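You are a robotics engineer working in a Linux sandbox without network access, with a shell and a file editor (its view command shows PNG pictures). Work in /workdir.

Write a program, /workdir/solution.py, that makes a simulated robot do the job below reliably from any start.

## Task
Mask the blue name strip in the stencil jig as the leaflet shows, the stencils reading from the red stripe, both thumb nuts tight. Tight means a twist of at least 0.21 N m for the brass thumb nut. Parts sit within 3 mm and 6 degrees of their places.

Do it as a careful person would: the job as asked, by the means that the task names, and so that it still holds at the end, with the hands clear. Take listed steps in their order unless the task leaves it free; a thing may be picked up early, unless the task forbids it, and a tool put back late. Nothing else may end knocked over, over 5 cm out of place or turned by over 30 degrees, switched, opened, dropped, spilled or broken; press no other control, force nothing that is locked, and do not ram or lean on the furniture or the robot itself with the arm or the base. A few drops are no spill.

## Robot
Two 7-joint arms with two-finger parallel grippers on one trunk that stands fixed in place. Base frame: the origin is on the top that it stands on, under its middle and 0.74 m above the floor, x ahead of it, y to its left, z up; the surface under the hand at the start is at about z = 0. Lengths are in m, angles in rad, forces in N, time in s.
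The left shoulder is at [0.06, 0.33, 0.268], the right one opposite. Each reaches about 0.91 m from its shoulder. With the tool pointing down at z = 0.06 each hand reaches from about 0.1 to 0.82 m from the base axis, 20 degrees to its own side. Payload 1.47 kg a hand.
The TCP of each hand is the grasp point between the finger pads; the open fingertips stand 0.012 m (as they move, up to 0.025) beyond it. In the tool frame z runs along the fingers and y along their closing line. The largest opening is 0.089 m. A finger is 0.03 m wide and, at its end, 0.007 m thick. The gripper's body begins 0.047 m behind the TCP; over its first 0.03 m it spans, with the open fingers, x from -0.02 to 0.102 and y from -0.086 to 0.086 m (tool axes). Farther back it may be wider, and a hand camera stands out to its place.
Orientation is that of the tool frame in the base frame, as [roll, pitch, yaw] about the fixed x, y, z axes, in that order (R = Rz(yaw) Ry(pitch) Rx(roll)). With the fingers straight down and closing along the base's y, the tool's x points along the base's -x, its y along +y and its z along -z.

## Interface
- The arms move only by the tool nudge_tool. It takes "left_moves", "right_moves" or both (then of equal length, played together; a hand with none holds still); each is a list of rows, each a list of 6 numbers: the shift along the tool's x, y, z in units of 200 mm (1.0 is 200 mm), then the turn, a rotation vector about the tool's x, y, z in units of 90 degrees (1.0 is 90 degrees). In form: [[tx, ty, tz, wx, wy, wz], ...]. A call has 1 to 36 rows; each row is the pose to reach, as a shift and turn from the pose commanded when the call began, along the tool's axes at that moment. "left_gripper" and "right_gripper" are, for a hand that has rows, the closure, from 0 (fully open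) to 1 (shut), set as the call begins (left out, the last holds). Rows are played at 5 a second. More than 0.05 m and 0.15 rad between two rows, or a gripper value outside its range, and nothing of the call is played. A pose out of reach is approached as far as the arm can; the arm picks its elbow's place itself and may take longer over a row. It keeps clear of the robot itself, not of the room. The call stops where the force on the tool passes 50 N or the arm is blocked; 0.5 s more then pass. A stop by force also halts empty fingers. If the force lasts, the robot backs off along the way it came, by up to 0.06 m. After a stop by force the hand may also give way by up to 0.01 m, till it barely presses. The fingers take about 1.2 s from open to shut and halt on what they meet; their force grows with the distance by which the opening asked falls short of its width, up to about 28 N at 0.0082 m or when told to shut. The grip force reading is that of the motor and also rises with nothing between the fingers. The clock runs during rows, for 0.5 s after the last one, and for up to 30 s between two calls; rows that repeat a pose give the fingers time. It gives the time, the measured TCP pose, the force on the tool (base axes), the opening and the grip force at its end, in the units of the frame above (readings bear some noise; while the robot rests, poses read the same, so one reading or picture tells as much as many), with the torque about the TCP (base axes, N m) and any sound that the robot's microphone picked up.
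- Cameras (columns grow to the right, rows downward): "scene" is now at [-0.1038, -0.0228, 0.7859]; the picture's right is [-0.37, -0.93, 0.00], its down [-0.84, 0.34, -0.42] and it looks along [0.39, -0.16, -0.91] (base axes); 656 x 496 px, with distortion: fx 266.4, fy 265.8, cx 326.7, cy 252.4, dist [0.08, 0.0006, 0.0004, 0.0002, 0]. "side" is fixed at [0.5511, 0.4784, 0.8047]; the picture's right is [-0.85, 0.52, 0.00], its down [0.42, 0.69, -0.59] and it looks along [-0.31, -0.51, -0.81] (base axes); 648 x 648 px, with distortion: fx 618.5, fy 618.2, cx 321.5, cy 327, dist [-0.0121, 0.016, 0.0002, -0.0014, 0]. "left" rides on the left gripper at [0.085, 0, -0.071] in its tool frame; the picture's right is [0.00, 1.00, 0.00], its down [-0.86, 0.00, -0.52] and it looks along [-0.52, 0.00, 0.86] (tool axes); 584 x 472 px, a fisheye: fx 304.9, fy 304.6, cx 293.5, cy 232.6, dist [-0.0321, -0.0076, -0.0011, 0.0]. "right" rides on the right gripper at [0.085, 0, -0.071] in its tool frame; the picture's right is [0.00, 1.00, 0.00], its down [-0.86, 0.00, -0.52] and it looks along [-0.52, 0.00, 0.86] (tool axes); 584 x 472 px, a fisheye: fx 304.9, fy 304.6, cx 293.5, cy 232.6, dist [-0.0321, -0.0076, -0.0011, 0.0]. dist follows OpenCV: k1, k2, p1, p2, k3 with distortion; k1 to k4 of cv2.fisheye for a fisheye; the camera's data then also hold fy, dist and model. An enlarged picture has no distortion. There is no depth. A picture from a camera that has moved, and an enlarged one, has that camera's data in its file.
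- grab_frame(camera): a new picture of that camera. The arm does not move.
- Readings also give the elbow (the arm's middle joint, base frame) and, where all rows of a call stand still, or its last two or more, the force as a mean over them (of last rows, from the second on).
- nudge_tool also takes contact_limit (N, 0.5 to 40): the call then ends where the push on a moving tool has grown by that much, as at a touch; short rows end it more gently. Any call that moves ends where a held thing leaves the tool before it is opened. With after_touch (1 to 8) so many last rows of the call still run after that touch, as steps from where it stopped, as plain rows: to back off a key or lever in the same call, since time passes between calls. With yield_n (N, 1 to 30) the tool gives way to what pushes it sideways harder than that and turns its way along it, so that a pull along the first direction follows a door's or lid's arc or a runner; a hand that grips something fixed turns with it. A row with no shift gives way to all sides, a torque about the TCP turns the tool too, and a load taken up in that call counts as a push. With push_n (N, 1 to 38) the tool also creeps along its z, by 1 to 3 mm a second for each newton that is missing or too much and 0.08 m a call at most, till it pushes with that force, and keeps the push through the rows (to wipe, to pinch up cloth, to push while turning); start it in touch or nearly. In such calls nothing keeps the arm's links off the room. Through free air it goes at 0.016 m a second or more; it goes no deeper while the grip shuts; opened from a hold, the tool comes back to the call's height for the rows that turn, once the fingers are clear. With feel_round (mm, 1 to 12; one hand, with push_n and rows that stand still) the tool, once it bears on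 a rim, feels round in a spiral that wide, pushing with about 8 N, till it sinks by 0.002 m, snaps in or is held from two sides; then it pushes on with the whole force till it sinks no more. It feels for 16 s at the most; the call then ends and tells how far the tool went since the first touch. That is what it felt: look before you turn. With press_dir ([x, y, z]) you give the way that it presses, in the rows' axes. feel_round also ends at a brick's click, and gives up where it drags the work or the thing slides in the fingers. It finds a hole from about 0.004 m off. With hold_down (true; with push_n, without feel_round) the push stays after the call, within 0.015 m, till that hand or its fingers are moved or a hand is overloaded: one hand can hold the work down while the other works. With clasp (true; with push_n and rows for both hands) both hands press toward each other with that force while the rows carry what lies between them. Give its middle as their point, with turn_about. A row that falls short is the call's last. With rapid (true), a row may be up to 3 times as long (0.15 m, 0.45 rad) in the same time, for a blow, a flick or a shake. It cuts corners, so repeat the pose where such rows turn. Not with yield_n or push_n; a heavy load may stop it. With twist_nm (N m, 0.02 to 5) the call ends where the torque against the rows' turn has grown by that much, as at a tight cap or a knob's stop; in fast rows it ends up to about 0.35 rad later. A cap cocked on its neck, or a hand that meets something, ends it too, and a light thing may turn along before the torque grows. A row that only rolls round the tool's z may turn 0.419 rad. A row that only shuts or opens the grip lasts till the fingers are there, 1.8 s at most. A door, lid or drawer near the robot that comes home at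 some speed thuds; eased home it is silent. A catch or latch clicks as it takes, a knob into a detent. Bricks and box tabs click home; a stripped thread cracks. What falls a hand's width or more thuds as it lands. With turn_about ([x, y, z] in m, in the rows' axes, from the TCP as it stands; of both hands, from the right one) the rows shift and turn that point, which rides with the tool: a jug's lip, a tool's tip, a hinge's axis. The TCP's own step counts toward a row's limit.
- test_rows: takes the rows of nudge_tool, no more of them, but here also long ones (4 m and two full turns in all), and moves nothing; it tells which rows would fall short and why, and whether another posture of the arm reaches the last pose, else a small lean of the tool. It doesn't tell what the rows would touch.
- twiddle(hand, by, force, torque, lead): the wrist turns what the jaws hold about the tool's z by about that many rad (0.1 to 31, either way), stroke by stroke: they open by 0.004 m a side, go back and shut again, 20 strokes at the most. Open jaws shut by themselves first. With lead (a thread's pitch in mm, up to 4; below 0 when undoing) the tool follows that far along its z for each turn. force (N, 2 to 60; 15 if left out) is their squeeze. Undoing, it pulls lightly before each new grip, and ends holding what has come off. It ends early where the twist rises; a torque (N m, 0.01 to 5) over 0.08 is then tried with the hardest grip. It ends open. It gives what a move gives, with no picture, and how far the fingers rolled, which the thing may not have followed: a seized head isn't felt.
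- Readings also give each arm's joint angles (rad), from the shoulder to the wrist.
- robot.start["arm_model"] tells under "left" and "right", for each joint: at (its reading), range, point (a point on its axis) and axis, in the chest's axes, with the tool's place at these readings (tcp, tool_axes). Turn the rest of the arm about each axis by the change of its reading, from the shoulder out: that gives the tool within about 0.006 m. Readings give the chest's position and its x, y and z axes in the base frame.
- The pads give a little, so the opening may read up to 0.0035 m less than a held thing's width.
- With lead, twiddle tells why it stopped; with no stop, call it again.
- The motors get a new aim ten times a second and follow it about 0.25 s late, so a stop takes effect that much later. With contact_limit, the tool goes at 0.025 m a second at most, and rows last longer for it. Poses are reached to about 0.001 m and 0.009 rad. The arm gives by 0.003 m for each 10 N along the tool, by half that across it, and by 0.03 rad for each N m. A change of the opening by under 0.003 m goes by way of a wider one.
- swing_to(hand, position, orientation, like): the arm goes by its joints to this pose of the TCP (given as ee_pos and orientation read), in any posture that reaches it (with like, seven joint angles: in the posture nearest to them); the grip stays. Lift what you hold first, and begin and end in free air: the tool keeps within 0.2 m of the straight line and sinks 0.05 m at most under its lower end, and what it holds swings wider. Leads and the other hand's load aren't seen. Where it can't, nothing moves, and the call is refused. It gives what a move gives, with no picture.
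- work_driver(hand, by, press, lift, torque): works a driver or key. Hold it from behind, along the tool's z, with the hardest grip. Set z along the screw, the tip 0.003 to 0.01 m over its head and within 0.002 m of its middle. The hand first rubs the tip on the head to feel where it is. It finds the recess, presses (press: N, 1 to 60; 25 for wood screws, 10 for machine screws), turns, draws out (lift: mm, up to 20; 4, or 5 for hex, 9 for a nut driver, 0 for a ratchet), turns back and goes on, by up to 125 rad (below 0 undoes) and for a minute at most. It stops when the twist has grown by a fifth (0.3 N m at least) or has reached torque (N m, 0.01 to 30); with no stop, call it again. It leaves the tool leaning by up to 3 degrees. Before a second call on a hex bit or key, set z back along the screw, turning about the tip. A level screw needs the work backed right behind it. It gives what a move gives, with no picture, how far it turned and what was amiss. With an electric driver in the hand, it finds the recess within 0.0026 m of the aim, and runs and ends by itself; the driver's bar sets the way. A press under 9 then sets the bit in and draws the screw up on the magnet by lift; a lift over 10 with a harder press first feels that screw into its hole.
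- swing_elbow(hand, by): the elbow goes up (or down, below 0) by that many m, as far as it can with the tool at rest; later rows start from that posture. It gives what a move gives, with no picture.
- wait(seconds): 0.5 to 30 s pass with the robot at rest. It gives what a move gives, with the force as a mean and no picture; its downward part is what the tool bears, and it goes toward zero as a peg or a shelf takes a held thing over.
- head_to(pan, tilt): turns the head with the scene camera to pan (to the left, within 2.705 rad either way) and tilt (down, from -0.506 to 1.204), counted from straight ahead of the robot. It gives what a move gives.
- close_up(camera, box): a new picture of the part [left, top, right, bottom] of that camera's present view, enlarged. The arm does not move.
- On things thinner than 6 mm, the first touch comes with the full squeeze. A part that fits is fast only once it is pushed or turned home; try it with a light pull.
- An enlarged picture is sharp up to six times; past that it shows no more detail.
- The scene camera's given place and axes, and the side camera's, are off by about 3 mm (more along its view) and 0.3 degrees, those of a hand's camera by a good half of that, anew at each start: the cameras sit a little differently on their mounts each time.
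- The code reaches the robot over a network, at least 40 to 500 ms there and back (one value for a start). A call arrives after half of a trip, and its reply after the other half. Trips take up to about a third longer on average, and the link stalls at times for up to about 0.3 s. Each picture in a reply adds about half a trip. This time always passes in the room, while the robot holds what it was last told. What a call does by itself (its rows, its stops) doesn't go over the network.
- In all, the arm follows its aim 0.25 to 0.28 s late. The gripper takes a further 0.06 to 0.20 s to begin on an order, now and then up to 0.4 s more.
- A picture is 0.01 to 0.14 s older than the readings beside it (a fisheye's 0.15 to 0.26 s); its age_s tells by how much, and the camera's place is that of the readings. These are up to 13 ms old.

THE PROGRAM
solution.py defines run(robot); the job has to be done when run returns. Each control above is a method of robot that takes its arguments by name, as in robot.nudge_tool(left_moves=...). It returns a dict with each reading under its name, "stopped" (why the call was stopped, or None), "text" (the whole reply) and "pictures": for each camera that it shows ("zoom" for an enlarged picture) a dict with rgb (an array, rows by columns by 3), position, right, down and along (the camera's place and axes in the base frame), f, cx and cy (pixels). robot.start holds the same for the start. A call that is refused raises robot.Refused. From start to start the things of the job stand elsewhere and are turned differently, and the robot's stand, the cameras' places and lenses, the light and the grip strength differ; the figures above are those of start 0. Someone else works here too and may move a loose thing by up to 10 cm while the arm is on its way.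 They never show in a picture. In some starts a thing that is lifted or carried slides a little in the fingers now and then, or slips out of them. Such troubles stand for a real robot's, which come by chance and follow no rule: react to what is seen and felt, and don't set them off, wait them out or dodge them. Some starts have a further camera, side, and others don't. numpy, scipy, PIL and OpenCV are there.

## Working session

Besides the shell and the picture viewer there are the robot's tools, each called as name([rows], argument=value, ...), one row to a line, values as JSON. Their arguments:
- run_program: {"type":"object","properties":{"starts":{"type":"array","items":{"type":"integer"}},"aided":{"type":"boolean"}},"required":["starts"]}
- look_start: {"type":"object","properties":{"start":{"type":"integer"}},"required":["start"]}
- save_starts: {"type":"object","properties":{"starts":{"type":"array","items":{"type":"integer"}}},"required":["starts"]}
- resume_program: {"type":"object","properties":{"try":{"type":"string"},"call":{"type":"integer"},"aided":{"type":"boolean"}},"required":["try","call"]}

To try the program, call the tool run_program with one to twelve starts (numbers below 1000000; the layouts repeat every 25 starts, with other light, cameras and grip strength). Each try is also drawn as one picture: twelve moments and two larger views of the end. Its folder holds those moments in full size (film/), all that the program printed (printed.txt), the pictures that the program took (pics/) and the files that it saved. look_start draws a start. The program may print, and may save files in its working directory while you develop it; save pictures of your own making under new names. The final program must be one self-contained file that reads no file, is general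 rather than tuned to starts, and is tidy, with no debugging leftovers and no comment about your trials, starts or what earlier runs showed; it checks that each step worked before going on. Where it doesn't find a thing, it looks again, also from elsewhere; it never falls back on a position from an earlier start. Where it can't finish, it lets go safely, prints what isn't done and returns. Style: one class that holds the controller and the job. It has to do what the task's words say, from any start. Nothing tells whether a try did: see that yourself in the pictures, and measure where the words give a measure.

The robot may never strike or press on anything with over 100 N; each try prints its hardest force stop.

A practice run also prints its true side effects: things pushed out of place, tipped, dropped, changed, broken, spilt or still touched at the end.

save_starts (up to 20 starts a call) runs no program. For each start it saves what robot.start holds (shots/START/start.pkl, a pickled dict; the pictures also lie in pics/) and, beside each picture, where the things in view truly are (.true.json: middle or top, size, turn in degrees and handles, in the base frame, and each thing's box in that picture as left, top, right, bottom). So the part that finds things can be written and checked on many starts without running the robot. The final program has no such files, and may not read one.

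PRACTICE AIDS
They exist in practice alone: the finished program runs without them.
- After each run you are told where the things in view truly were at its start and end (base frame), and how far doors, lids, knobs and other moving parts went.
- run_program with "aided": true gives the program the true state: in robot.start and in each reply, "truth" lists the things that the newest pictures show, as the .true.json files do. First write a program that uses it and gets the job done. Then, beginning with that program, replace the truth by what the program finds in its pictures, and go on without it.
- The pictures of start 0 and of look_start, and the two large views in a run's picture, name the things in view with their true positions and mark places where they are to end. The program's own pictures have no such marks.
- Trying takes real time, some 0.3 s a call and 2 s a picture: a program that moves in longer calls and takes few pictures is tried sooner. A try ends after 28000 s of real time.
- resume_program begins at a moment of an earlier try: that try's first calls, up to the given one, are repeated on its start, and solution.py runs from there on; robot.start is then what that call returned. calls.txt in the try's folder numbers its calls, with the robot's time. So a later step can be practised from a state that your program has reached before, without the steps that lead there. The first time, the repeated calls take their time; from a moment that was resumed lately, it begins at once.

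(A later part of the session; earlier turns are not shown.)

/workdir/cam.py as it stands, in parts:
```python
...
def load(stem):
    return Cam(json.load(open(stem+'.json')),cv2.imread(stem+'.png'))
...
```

View /workdir/start0/pics/000_side.png

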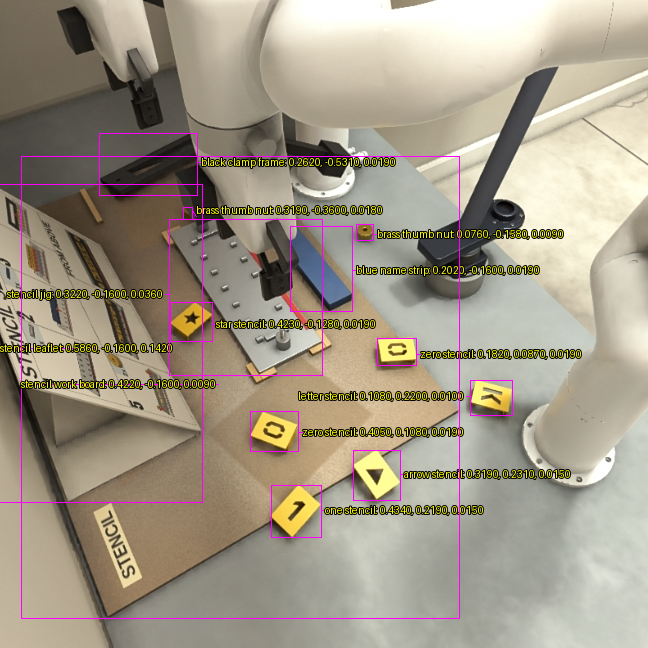

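```bash
cd /workdir && cat runs/014_start19/log.txt | cut -c1-200 | sed -n 151,200p; for s in 0 1 2; do echo == $s; grep -v "STOP nudge_tool stopped in row 1[345]" runs/014_start$s/log.txt | cut -c1-170 | head -70; done
```

```text
#439 t1190 survey [('nut', 0.83, 0.96)]
#439 t1190 plan nut left DETOUR 1.05 [ 372.8 -262.8   75.7]
#442 t1195 seen nut 0.88 0.94 err [ 0.2 -1.4  3.9] brass tilt 40/41
#442 t1195 plan nut left DETOUR 1.0 [ 372.2 -263.4   70.9]
#451 t1210 held 0.84 n1 [-0.1 -0.2  2. ] [ -2.  -84.1 -37.5] err [0.9 0.4 3. ] brass tilt 22/18 w 0.0294
  #453 STOP nudge_tool stopped in row 15 (left hand): the force on the tool changed by as much as was asked; the commanded pose now l
#457 t1221 seat [-101.   -59.5  -42.6 -160.   -79.2 -767.5]
#457 t1221 plan nut right direct 0.85 [ 431.8 -356.3   18.9]
#464 t1237 seen nut 0.79 0.87 err [ 0.5  0.2 -0.1] brass tilt 3/0
#464 t1237 plan nut right direct 0.32 [ 431.5 -357.8   17.9]
#474 t1252 held 0.78 n18 [0.2 0.1 0.2] [-15.5 -19.  -17.8] err [ 1.  -0.5  0.5] brass tilt 1/3 w 0.0293
  #476 STOP nudge_tool stopped in row 13 (right hand): the force on the tool changed by as much as was asked; the commanded pose now 
#476 t1257 lowered 3.3 [0.3 0.7 0.4] [-3. -3.  0.]
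#478 t1258 held 0.78 n18 [-0.1  0.   0. ] [-1.7 -0.6 -5.9] err [ 0.8 -0.8  0.2] brass tilt 0/1 w 0.0293
  #480 STOP nudge_tool stopped in row 13 (right hand): the force on the tool changed by as much as was asked; the commanded pose now 
#480 t1263 lowered 2.9 [-0.1 -0.2  0.6] [0. 0. 2.]
#482 t1264 held 0.78 n18 [ 0.1  0.  -0.1] [-2.7  1.9  3.1] err [ 1.1 -0.6  0.4] brass tilt 0/1 w 0.0293
  #484 STOP nudge_tool stopped in row 13 (right hand): the force on the tool changed by as much as was asked; the commanded pose now 
#484 t1270 lowered 3.0 [0.1 0.  0.9] [ 0.  4. -1.]
#486 t1271 held 0.78 n18 [-0.  0.  0.] [-0.7  0.5 -0.5] err [ 1.  -0.6  0.8] brass tilt 0/1 w 0.0293
  #488 STOP nudge_tool stopped in row 13 (right hand): the force on the tool changed by as much as was asked; the commanded pose now 
#488 t1276 lowered 3.2 [-1.  -0.2  0.4] [-3.  0.  1.]
#490 t1277 held 0.78 n18 [-0.1 -0.   0. ] [ 1.7  0.  -1.9] err [ 0.7 -0.6  0.2] brass tilt 0/1 w 0.0293
  #492 STOP nudge_tool stopped in row 14 (right hand): the force on the tool changed by as much as was asked; the commanded pose now 
#492 t1282 lowered 0.4 [ 0.  -0.3  0. ] [ 1. -3. -1.]
#493 t1345 twiddle 4.1 [-0.3 -0.8 -0.2] [ 3. -3. -1.]
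#494 t1408 twiddle 7.1 [ 0.6 -0.2  0.7] [ 2.  2. -2.]
#495 t1473 twiddle 9.1 [ 0.6  0.3 -0.1] [ 1. -6.  0.]
#496 t1537 twiddle 9.6 [ 0.3  0.4 -0.1] [-2.  2. -3.]
  #497 STOP twiddle the twist at the wrist rose to the torque asked for
#497 t1551 twiddle 9.9 [ 0.4 -0.7 -0.3] [0. 1. 0.]
#501 t1555 seat [  1.6  -2.1   3.4 -21.1   2.4  74.2]
#501 t1555 plan nut left direct 0.58 [ 370.2 -256.9   64.9]
#507 t1570 seen nut 0.76 0.93 err [-0.7  2.6 -3.9] brass tilt 0/0
#507 t1570 plan nut left direct 0.07 [ 370.3 -253.4   58.1]
#514 t1583 take FAILED
  #515 STOP swing_to stopped (left hand): the held thing left the tool; the commanded pose is now the measured one
#515 t1584 travel FAILED
#519 t1587 scan left known 10 doubtful []
#519 t1587 survey [('nut', 0.8, 0.9)]
#525 t1592 scan left known 10 doubtful [[-0.03, -0.33, 0.01], [0.02, -0.29, 0.01]]
#525 t1592 survey [('nut', 0.56, 0.86)]
#531 t1598 scan left known 10 doubtful [[-0.03, -0.34, 0.01], [0.02, -0.29, 0.01]]
#531 t1598 survey [('nut', 0.6, 0.87)]
#537 t1603 scan left known 10 doubtful [[-0.03, -0.34, 0.01], [0.02, -0.29, 0.01]]
#537 t1603 survey [('nut', 0.55, 0.84)]
#537 t1603 install nut False
== 0
#26 t45 calibrate True [ 321.6 -159.4] -2.0 [array([ 0.9, -1.1, -1.7, -1.9,  0.2,  1.1]), array([ 1.3, -0.5, -1.5, -3.2,  3.7, -0.1])]
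#38 t50 scan right known 8 doubtful [[0.25, -0.06, 0.02]]
#44 t63 scan right known 10 doubtful [[0.25, -0.17, 0.02]]
#44 t63 survey [('strip', 0.9, 1.0), ('zero', 0.9, 0.88), ('one', 0.94, 0.94), ('zero', 0.92, 0.88), ('star', 0.92, 0.7), ('arrow', 0.84, 0.89), ('letter', 0.86, 0.74), (
#44 t63 plan strip left direct 0.68 [ 201.2 -157.7   21.4]
#50 t80 seen strip 0.88 1.00 err [-0.6  0.8 -2.1] blue tilt 1/0
#50 t80 plan strip left direct 0.08 [ 201.4 -159.2   16.9]
#60 t95 held 0.89 n1 [ 0.9  0.1 -2.1] [-0.4 15.5  3.3] err [-0.   0.1  0.7] blue tilt 1/1 w 0.0441
#62 t101 lowered 0.3 [ 0.1 -0.4  0.7] [-19.   1.   0.]
#66 t106 seat [-0.2  0.5  7.8  2.7 62.2  4.1]
#66 t106 plan strip left direct 0.13 [ 321.1 -159.5   38.3]
#69 t109 seen strip 0.78 0.56 err [-0.8  0.2  8.1] blue tilt 4/0
#69 t109 plan strip left direct 0.12 [ 321.2 -158.8   39.1]
#76 t122 take FAILED
#87 t125 scan left known 6 doubtful [[0.43, 0.1, 0.02], [0.06, -0.28, 0.01]]
#98 t136 scan left known 9 doubtful [[0.05, -0.27, 0.01], [-0.02, -0.33, 0.01], [-0.02, 0.33, 0.01], [0.02, -0.29, 0.01], [0.02, 0.29, 0.01]]
#103 t154 scan right known 10 doubtful []
#103 t154 survey [('strip', 0.9, 0.49), ('zero', 0.91, 0.92), ('letter', 0.86, 0.57), ('star', 0.86, 0.89), ('nut', 0.81, 0.91), ('nut', 0.79, 0.94), ('zero', 0.88, 0.89)
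#103 t154 plan strip right direct 0.75 [ 321.1 -159.7   30.9]
#106 t160 seen strip 0.91 0.81 err [-0.5  1.6  0.2] blue tilt 0/0
#106 t160 plan strip right direct 0.65 [ 322.5 -158.4   31.2]
#116 t174 held 0.89 n1 [-0.7  0.3 -0.2] [0.4 4.8 1.7] err [-0.6  0.7  0.8] blue tilt 0/0 w 0.0439
#118 t180 lowered 0.6 [ 0.4 -0.2  0.8] [15. -1. 10.]
#122 t185 seat [ 1.1  0.4  0.5 -0.4  7.1 -1.9]
#122 t185 install strip True
#122 t185 plan arrow right direct 0.53 [317.6 229.8  19.1]
#125 t190 seen arrow 0.93 0.87 err [-0.8  0.2 -0.1] arrow tilt 11/11
#125 t190 plan arrow right direct 0.22 [318.2 231.2  14.9]
#135 t206 held 0.88 n1 [0.1 0.6 1.1] [-3.4 -8.2  3.5] err [ 0.2 -0.7 -0.5] arrow tilt 0/1 w 0.0531
#137 t212 lowered -0.1 [ 1.4 -1.4 -0.3] [-5. -6.  7.]
#141 t216 seat [ -0.4  -0.8   0.4   1.3 -13.3  -0. ]
#141 t216 install arrow True
#141 t216 plan one right direct 0.65 [431.2 218.2  18.3]
#144 t221 seen one 0.96 0.95 err [ 0.9  1.1 -0.2] one tilt 10/11
#144 t221 plan one left direct 0.73 [433.9 220.1  14.8]
#150 t237 seen one 0.96 0.95 err [ 0.5  0.5 -0.5] one tilt 11/11
#150 t237 plan one left direct 0.31 [433.5 219.5  14.5]
#160 t254 held 0.86 n1 [-0.7  0.2  1.1] [ 1.7 -6.4 -0.4] err [-0.5  0.4 -1. ] one tilt 0/1 w 0.0532
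#162 t261 lowered -0.3 [0.7 0.8 1.1] [ 4.  0. -1.]
#166 t265 seat [ 0.6 -0.2  0.   0.3 18.6 -1.6]
#166 t265 install one True
#166 t265 plan zero left direct 0.45 [403.6 108.5  19.9]
#169 t270 seen zero 0.96 0.89 err [-0.2 -0.4  0. ] zero tilt 1/0
#169 t270 plan zero left direct 0.21 [404.8 107.6  19. ]
#179 t286 held 0.88 n1 [-0.2  0.3  0.7] [1.7 0.2 0.2] err [-1.2  0.2 -0.5] zero tilt 0/1 w 0.0531
#181 t292 lowered -0.4 [0.  1.8 1.3] [ 2.  0. -1.]
#185 t296 seat [ -0.6   0.5  -0.1   0.9 -13.6  -0.9]
#185 t296 install zero True
#185 t296 plan zero left direct 1.21 [182.5  85.7  22.1]
#188 t300 seen zero 0.96 0.87 err [-0.6  0.5  0.1] zero tilt 1/0
#188 t300 plan zero left direct 1.07 [181.4  87.5  19.1]
#198 t314 held 0.87 n1 [-0.4  0.3  0.6] [ 4.2 -0.1  1.2] err [-0.8  0.5  0.1] zero tilt 0/1 w 0.0534
#200 t321 lowered -0.1 [ 1.3 -0.1  0.8] [1. 3. 0.]
#204 t325 seat [-0.3  0.7  0.1  0.2 -7.8  1.7]
#204 t325 install zero True
#204 t325 plan letter right direct 2.49 [109.9 217.1  14.2]
#212 t345 seen letter 0.95 0.79 err [-0.8  0.6  0.5] letter tilt 0/0
#212 t345 plan letter right direct 2.02 [107.2 220.6  10.5]
#217 t353 take FAILED
#228 t369 scan left known 7 doubtful [[-0.02, 0.33, 0.01], [0.02, 0.29, 0.01]]
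#232 t376 scan left known 8 doubtful []
#238 t389 scan right known 10 doubtful []
#238 t389 survey [('letter', 0.9, 0.84), ('nut', 0.91, 0.95), ('star', 0.91, 0.9), ('frame', 0.86, 0.63), ('nut', 0.77, 0.92)]
#238 t389 plan letter right direct 2.36 [107.5 220.4  12.3]
#242 t397 seen letter 0.95 0.76 err [-0.5  0.6  0.3] letter tilt 0/0
#242 t397 plan letter right direct 2.02 [107.5 220.6  10.3]
#247 t405 take FAILED
#256 t422 scan left known 7 doubtful []
#260 t429 scan left known 8 doubtful []
#266 t441 scan right known 10 doubtful []
== 1
#27 t46 calibrate True [372.8  -9.9] 1.2 [array([-0.3, -0.3, -1.5, -0.3, -0.3, -2.4]), array([-0.3,  2. , -2.2, -0.8, -0.5,  2.2])]
#39 t50 scan left known 9 doubtful []
#43 t64 scan left known 10 doubtful []
#43 t64 survey [('strip', 0.82, 0.94), ('letter', 0.86, 0.87), ('one', 0.88, 0.94), ('zero', 0.86, 0.91), ('arrow', 0.85, 0.93), ('star', 0.87, 0.89), ('zero', 0.9, 0.76)
#43 t64 plan strip left direct 0.39 [220.3  -0.4  21.7]
#46 t69 seen strip 0.90 0.76 err [0.4 0.1 2.3] blue tilt 2/0
#46 t69 plan strip left direct 0.17 [219.4  -0.9  21.3]
#56 t85 held 0.87 n1 [-0.  -0.1  2.2] [ -0.3 -25.3  -2.8] err [ 0.9 -0.1  0.7] blue tilt 2/2 w 0.0439
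#58 t91 lowered 0.9 [-0.4  0.   0.3] [6. 1. 2.]
#62 t96 seat [-1.2 -0.   0.2  1.2 -2.6  0.2]
#62 t96 install strip True
#62 t96 plan arrow left direct 2.17 [315.5 372.   17.5]
#65 t100 seen arrow 0.96 0.91 err [ 0.1 -0.5  0.5] arrow tilt 10/11
#65 t100 plan arrow left direct 1.88 [315.1 373.5  15.5]
#75 t116 held 0.87 n1 [-0.5  0.1  1.2] [ 0.  -2.4 -0.7] err [ 0.1  0.4 -0.3] arrow tilt 0/0 w 0.0532
#77 t121 lowered -0.2 [0.3 1.1 1.5] [ 0. -1. -2.]
#81 t126 seat [ 0.4  0.7  0.5  1.9 13.3 -0.2]
#81 t126 install arrow True
#81 t126 plan one right direct 1.17 [201.5 211.3  17.4]
#89 t144 seen one 0.96 0.94 err [ 0.4 -0.2  0.2] one tilt 11/11
#89 t144 plan one right direct 0.65 [200.4 211.8  15.2]
#99 t161 held 0.90 n1 [-0.2  0.5  0.9] [11.1  4.5 -2.5] err [-0.1 -0.  -0.4] one tilt 1/1 w 0.0531
#101 t167 lowered -0.0 [-0.5  0.2  1.3] [ 2.  2. -1.]
#105 t171 seat [1.  0.4 0.6 0.8 3.2 0.9]
#105 t171 install one True
#105 t171 plan zero right direct 0.38 [288.6 218.5  21.5]
#108 t175 seen zero 0.96 0.84 err [-0.3 -0.6  0.1] zero tilt 0/0
#108 t175 plan zero right direct 0.33 [287.7 218.4  19.1]
#118 t193 held 0.86 n1 [-1.1  0.6  0.1] [-2.5 -5.1  1.5] err [ 1.1 -0.5  0. ] zero tilt 0/0 w 0.0534
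#120 t199 lowered 2.4 [-1.   0.  -0.1] [-4. -5.  0.]
#124 t203 seat [ 0.1 -0.7  0.6 -1.8  5.8  4.5]
#124 t203 install zero True
#124 t203 plan zero right direct 1.82 [191.8 304.6  17.2]
#127 t207 seen zero 0.94 0.88 err [ 0.6 -0.8  0.3] zero tilt 10/11
#127 t207 plan zero right direct 1.67 [190.6 305.2  15.3]
#132 t214 take FAILED
#140 t226 scan left known 6 doubtful [[0.46, 0.25, 0.02]]
#146 t233 scan left known 9 doubtful []
#150 t240 scan left known 10 doubtful []
#150 t240 survey [('zero', 0.93, 0.88), ('star', 0.84, 0.84), ('letter', 0.86, 0.86), ('nut', 0.88, 0.95), ('nut', 0.76, 0.94), ('frame', 0.75, 0.58)]
#150 t240 plan zero right direct 2.4 [190.9 305.3  17.9]
#159 t262 seen zero 0.94 0.88 err [ 1.1 -0.9  0.3] zero tilt 11/11
#159 t262 plan zero right direct 1.68 [191.1 305.1  15.3]
#164 t270 take FAILED
#172 t283 scan left known 6 doubtful [[0.46, 0.25, 0.02]]
#178 t289 scan left known 9 doubtful []
#182 t297 scan left known 10 doubtful []
#182 t297 survey [('zero', 0.93, 0.89), ('star', 0.85, 0.81), ('letter', 0.86, 0.87), ('nut', 0.87, 0.95), ('nut', 0.74, 0.93), ('frame', 0.75, 0.58)]
#182 t297 plan zero right direct 2.38 [191.5 305.3  18.1]
#191 t317 seen zero 0.94 0.88 err [ 0.8 -0.6  0.4] zero tilt 10/11
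#191 t317 plan zero right direct 1.66 [190.8 305.4  15.4]
#196 t324 take FAILED
#204 t338 scan left known 7 doubtful []
#209 t344 scan left known 9 doubtful []
#213 t351 scan left known 10 doubtful []
#213 t351 survey [('zero', 0.93, 0.88), ('star', 0.84, 0.85), (None, 0.59, 0.56), ('nut', 0.87, 0.96), ('nut', 0.76, 0.93), ('frame', 0.76, 0.57)]
#213 t351 plan zero right direct 2.38 [191.4 305.4  17.6]
#222 t373 seen zero 0.94 0.88 err [ 1.1 -1.   0.3] zero tilt 11/11
#222 t373 plan zero right direct 1.67 [191.1 305.   15.3]
#227 t382 take FAILED
#235 t395 scan left known 6 doubtful [[0.46, 0.25, 0.02]]
#241 t401 scan left known 9 doubtful []
#245 t409 scan left known 10 doubtful []
#245 t409 survey [('zero', 0.93, 0.89), ('star', 0.84, 0.83), ('letter', 0.86, 0.87), ('nut', 0.88, 0.96), ('nut', 0.77, 0.93), ('frame', 0.77, 0.57)]
#245 t409 plan zero right direct 2.39 [191.3 305.5  17.8]
#254 t431 seen zero 0.94 0.88 err [ 1.  -0.9  0.3] zero tilt 11/11
#254 t431 plan zero right direct 1.68 [191.  305.1  15.3]
#259 t440 take FAILED
#267 t452 scan left known 6 doubtful [[0.47, 0.25, 0.02]]
#273 t460 scan left known 9 doubtful []
== 2
#29 t47 calibrate True [ 371.8 -109.5] 0.8 [array([ 1.3, -0.1,  0.8,  1.1, -0.8,  0.5]), array([ 0.8,  1. , -0.2, -0.1, -0.3, -1. ])]
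#39 t51 scan right known 7 doubtful []
#45 t62 scan right known 10 doubtful []
#45 t62 survey [('strip', 0.9, 0.9), ('arrow', 0.95, 0.91), ('zero', 0.92, 0.9), ('zero', 0.92, 0.91), ('one', 0.86, 0.94), ('letter', 0.82, 0.86), ('star', 0.94, 0.89), 
#45 t62 plan strip left direct 0.69 [125.8 -76.6  12.5]
#52 t80 seen strip 0.88 0.55 err [-0.2  0.9  0. ] blue tilt 0/0
#52 t80 plan strip left direct 0.09 [123.8 -78.1  10. ]
  #56 STOP nudge_tool stopped in row 9 (left hand): the force on the tool changed by as much as was asked; the commanded pose now li
#57 t90 take FAILED
#69 t92 scan left known 7 doubtful [[-0.01, -0.32, 0.01], [0.02, -0.29, 0.01]]
#76 t104 scan left known 9 doubtful [[-0.03, -0.33, 0.01], [0.02, -0.29, 0.01]]
#82 t118 scan right known 10 doubtful []
#82 t118 survey [('strip', 0.9, 0.45), ('zero', 0.94, 0.91), ('one', 0.94, 0.97), ('arrow', 0.9, 0.97), ('letter', 0.89, 0.9), ('nut', 0.85, 0.93), ('nut', 0.8, 0.92), ('
#82 t118 plan strip left direct 0.85 [  84.4 -100.    10.4]
#89 t133 seen strip 0.87 0.55 err [-0.3  0.3 -0.1] blue tilt 1/0
#89 t133 plan strip left direct 0.36 [  84.7 -100.7    9.9]
#99 t149 held 0.86 n1 [ 0.9 -0.2  0.1] [ -1.9 -12.6   0.6] err [ 0.1 -1.   0.1] blue tilt 1/1 w 0.0441
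#101 t154 lowered 0.6 [-0.6 -0.8  1.5] [ 1. -2.  0.]
#105 t159 seat [ 0.1  0.2  0.2 -4.4 -1.4  2.5]
#105 t159 install strip True
#105 t159 plan arrow left direct 0.17 [ 477.9 -166.7   20.5]
#108 t162 seen arrow 0.95 0.85 err [-0.5  0.  -0.3] arrow tilt 1/0
#108 t162 plan arrow left direct 0.11 [ 480.5 -168.    18.7]
#118 t176 held 0.88 n1 [-0.3 -0.2  0.7] [ 2.2 -2.4 -0.2] err [ 0.4 -0.1 -1.3] arrow tilt 0/1 w 0.0532
#120 t182 lowered -0.6 [-0.2 -0.1  1.5] [-1.  3. -1.]
#124 t186 seat [ 1.  -0.2 -0.3 -0.3 14.7 -3. ]
#124 t186 install arrow True
#124 t186 plan one right direct 2.12 [193.4 206.9  18. ]
#133 t207 seen one 0.96 0.90 err [ 0.1 -0.5  0.1] one tilt 11/11
#133 t207 plan one right direct 1.54 [195.1 208.5  15.1]
#143 t223 held 0.86 n1 [-0.2  0.5  0.8] [-3.4  5.1 -2.1] err [-1.   0.1  0.3] one tilt 0/0 w 0.0533
#145 t229 lowered 0.3 [ 0.8 -0.7 -0.5] [ 1.  1. -1.]
#149 t233 seat [ 1.5 -0.6  0.6 -2.4  8.4  5. ]
#149 t233 install one True
#149 t233 plan zero right direct 0.41 [483.3  83.3  21.5]
#152 t237 seen zero 0.95 0.84 err [-0.9 -0.4  0.6] zero tilt 1/0
#152 t237 plan zero right direct 0.27 [486.1  83.6  19.6]
#162 t253 held 0.85 n1 [-0.1  0.5  0.5] [-0.7 -5.2  2.5] err [ 0.5 -0.3 -0.7] zero tilt 0/1 w 0.0532
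#164 t259 lowered 0.3 [-1.1  0.1  0.9] [ 0. -8. -2.]
#168 t263 plan zero left direct 0.63 [473.9 273.4  17.2]
#175 t280 seen zero 0.95 0.88 err [ 0.1 -0.9 -0.5] zero tilt 11/11
#175 t280 plan zero left direct 0.22 [476.1 274.1  14.5]
#185 t294 held 0.90 n1 [-0.6 -0.1  0.7] [-0.7  5.1 -3. ] err [-0.4  0.5 -0.6] zero tilt 0/1 w 0.0532
  #187 STOP nudge_tool stopped in row 7 (left hand): the force on the tool changed by as much as was asked; the commanded pose now li
#187 t298 lowered 19.3 [0.2 0.4 1. ] [ 2.  0. -1.]
#189 t299 held 0.91 n1 [ 0. -0. -0.] [-0.7 -1.6  1.2] err [-0.2 -0.3 -0. ] zero tilt 0/1 w 0.0532
  #191 STOP nudge_tool stopped in row 6 (left hand): the force on the tool changed by as much as was asked; the commanded pose now li
#191 t303 lowered 19.3 [0.  0.2 1.2] [ 0. -5. -3.]
#193 t304 held 0.90 n1 [ 0.  0. -0.] [-0.4 -0.9 -0. ] err [-0.7 -0.2 -0.6] zero tilt 0/1 w 0.0532
  #195 STOP nudge_tool stopped in row 6 (left hand): the force on the tool changed by as much as was asked; the commanded pose now li
#195 t308 lowered 19.2 [ 0.9 -0.6  0.6] [-2.  3.  3.]
#197 t309 held 0.90 n1 [-0. -0. -0.] [ 0.   0.3 -0.2] err [-0.3 -0.6 -1. ] zero tilt 0/1 w 0.0532
  #199 STOP nudge_tool stopped in row 6 (left hand): the force on the tool changed by as much as was asked; the commanded pose now li
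#199 t312 lowered 19.2 [-0.2  0.2  0.5] [-2.  1. -2.]
#201 t313 held 0.90 n1 [0. 0. 0.] [-0.6 -0.9  0.8] err [-0.6 -0.4 -1.1] zero tilt 0/1 w 0.0532
  #203 STOP nudge_tool stopped in row 6 (left hand): the force on the tool changed by as much as was asked; the commanded pose now li
#203 t317 lowered 19.5 [0.8 0.4 1.3] [4. 1. 1.]
#205 t318 held 0.90 n1 [0. 0. 0.] [-0.3 -1.3 -0. ] err [ 0.3 -0.  -0.4] zero tilt 0/1 w 0.0532
  #207 STOP nudge_tool stopped in row 6 (left hand): the force on the tool changed by as much as was asked; the commanded pose now li
#207 t321 lowered 19.5 [-1.3 -0.4  0.6] [-1.  2. -2.]
#207 t321 insert FAILED
#207 t321 stuck holding
Traceback (most recent call last):
  File "solution.py", line 1323, in run
    try: J.run()
         ~~~~~^^
  File "solution.py", line 1262, in run
    if not self.install(*step):
           ~~~~~~~~~~~~^^^^^^^
  File "solution.py", line 1312, in g
```

```bash
cd /workdir && sed -n 50,60p runs/014_start2/calls.txt | cut -c1-220; python - <<'E'
import pickle
D=pickle.load(open('runs/014_start2/data.pkl','rb'))
last=None
for p in D['pics']:
    for t in p['truth'] or []:
        if 'strip' in t['name'] and t['centre']!=last: print(p['n'],t['centre'],t.get('turn'),t.get('tilt')); last=t['centre']
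print(D['pics'][5]['truth'][0])
E
cat runs/014_start2/printed.txt | tail -20 | cut -c1-300
```

```text
50 77.2 s swing_to
51 79.9 s swing_to
52 80.3 s close_up
53 82.3 s nudge_tool
54 83.8 s nudge_tool
55 85.1 s nudge_tool
56 87.8 s nudge_tool
57 90.0 s nudge_tool
58 91.1 s swing_to
59 92.5 s swing_to
60 92.9 s grab_frame
6 [0.124, -0.079, 0.01] None 0
60 [0.085, -0.101, 0.01] None 0
99 [0.372, -0.11, 0.07] None 1
105 [0.372, -0.109, 0.031] None 0
{'name': 'blue name strip', 'centre': [0.124, -0.079, 0.01], 'size': [0.24, 0.044, 0.019], 'yaw': -88.0, 'tilt': 0, 'foot_top_z': [0.0, 0.019]}
Traceback (most recent call last):
  File "solution.py", line 1323, in run
    try: J.run()
         ~~~~~^^
  File "solution.py", line 1262, in run
    if not self.install(*step):
           ~~~~~~~~~~~~^^^^^^^
  File "solution.py", line 1312, in g
    r=f(J,*a,**k); s=show(J,r,*a)
  File "solution.py", line 1236, in install
    self.recover([self.tool(hand)[:3, 3] * (1, 1, 0)])
    ~~~~~~~~~~~~^^^^^^^^^^^^^^^^^^^^^^^^^^^^^^^^^^^^^^
  File "solution.py", line 1252, in recover
    raise RuntimeError
RuntimeError

seated 3 t 321 calls 207
```

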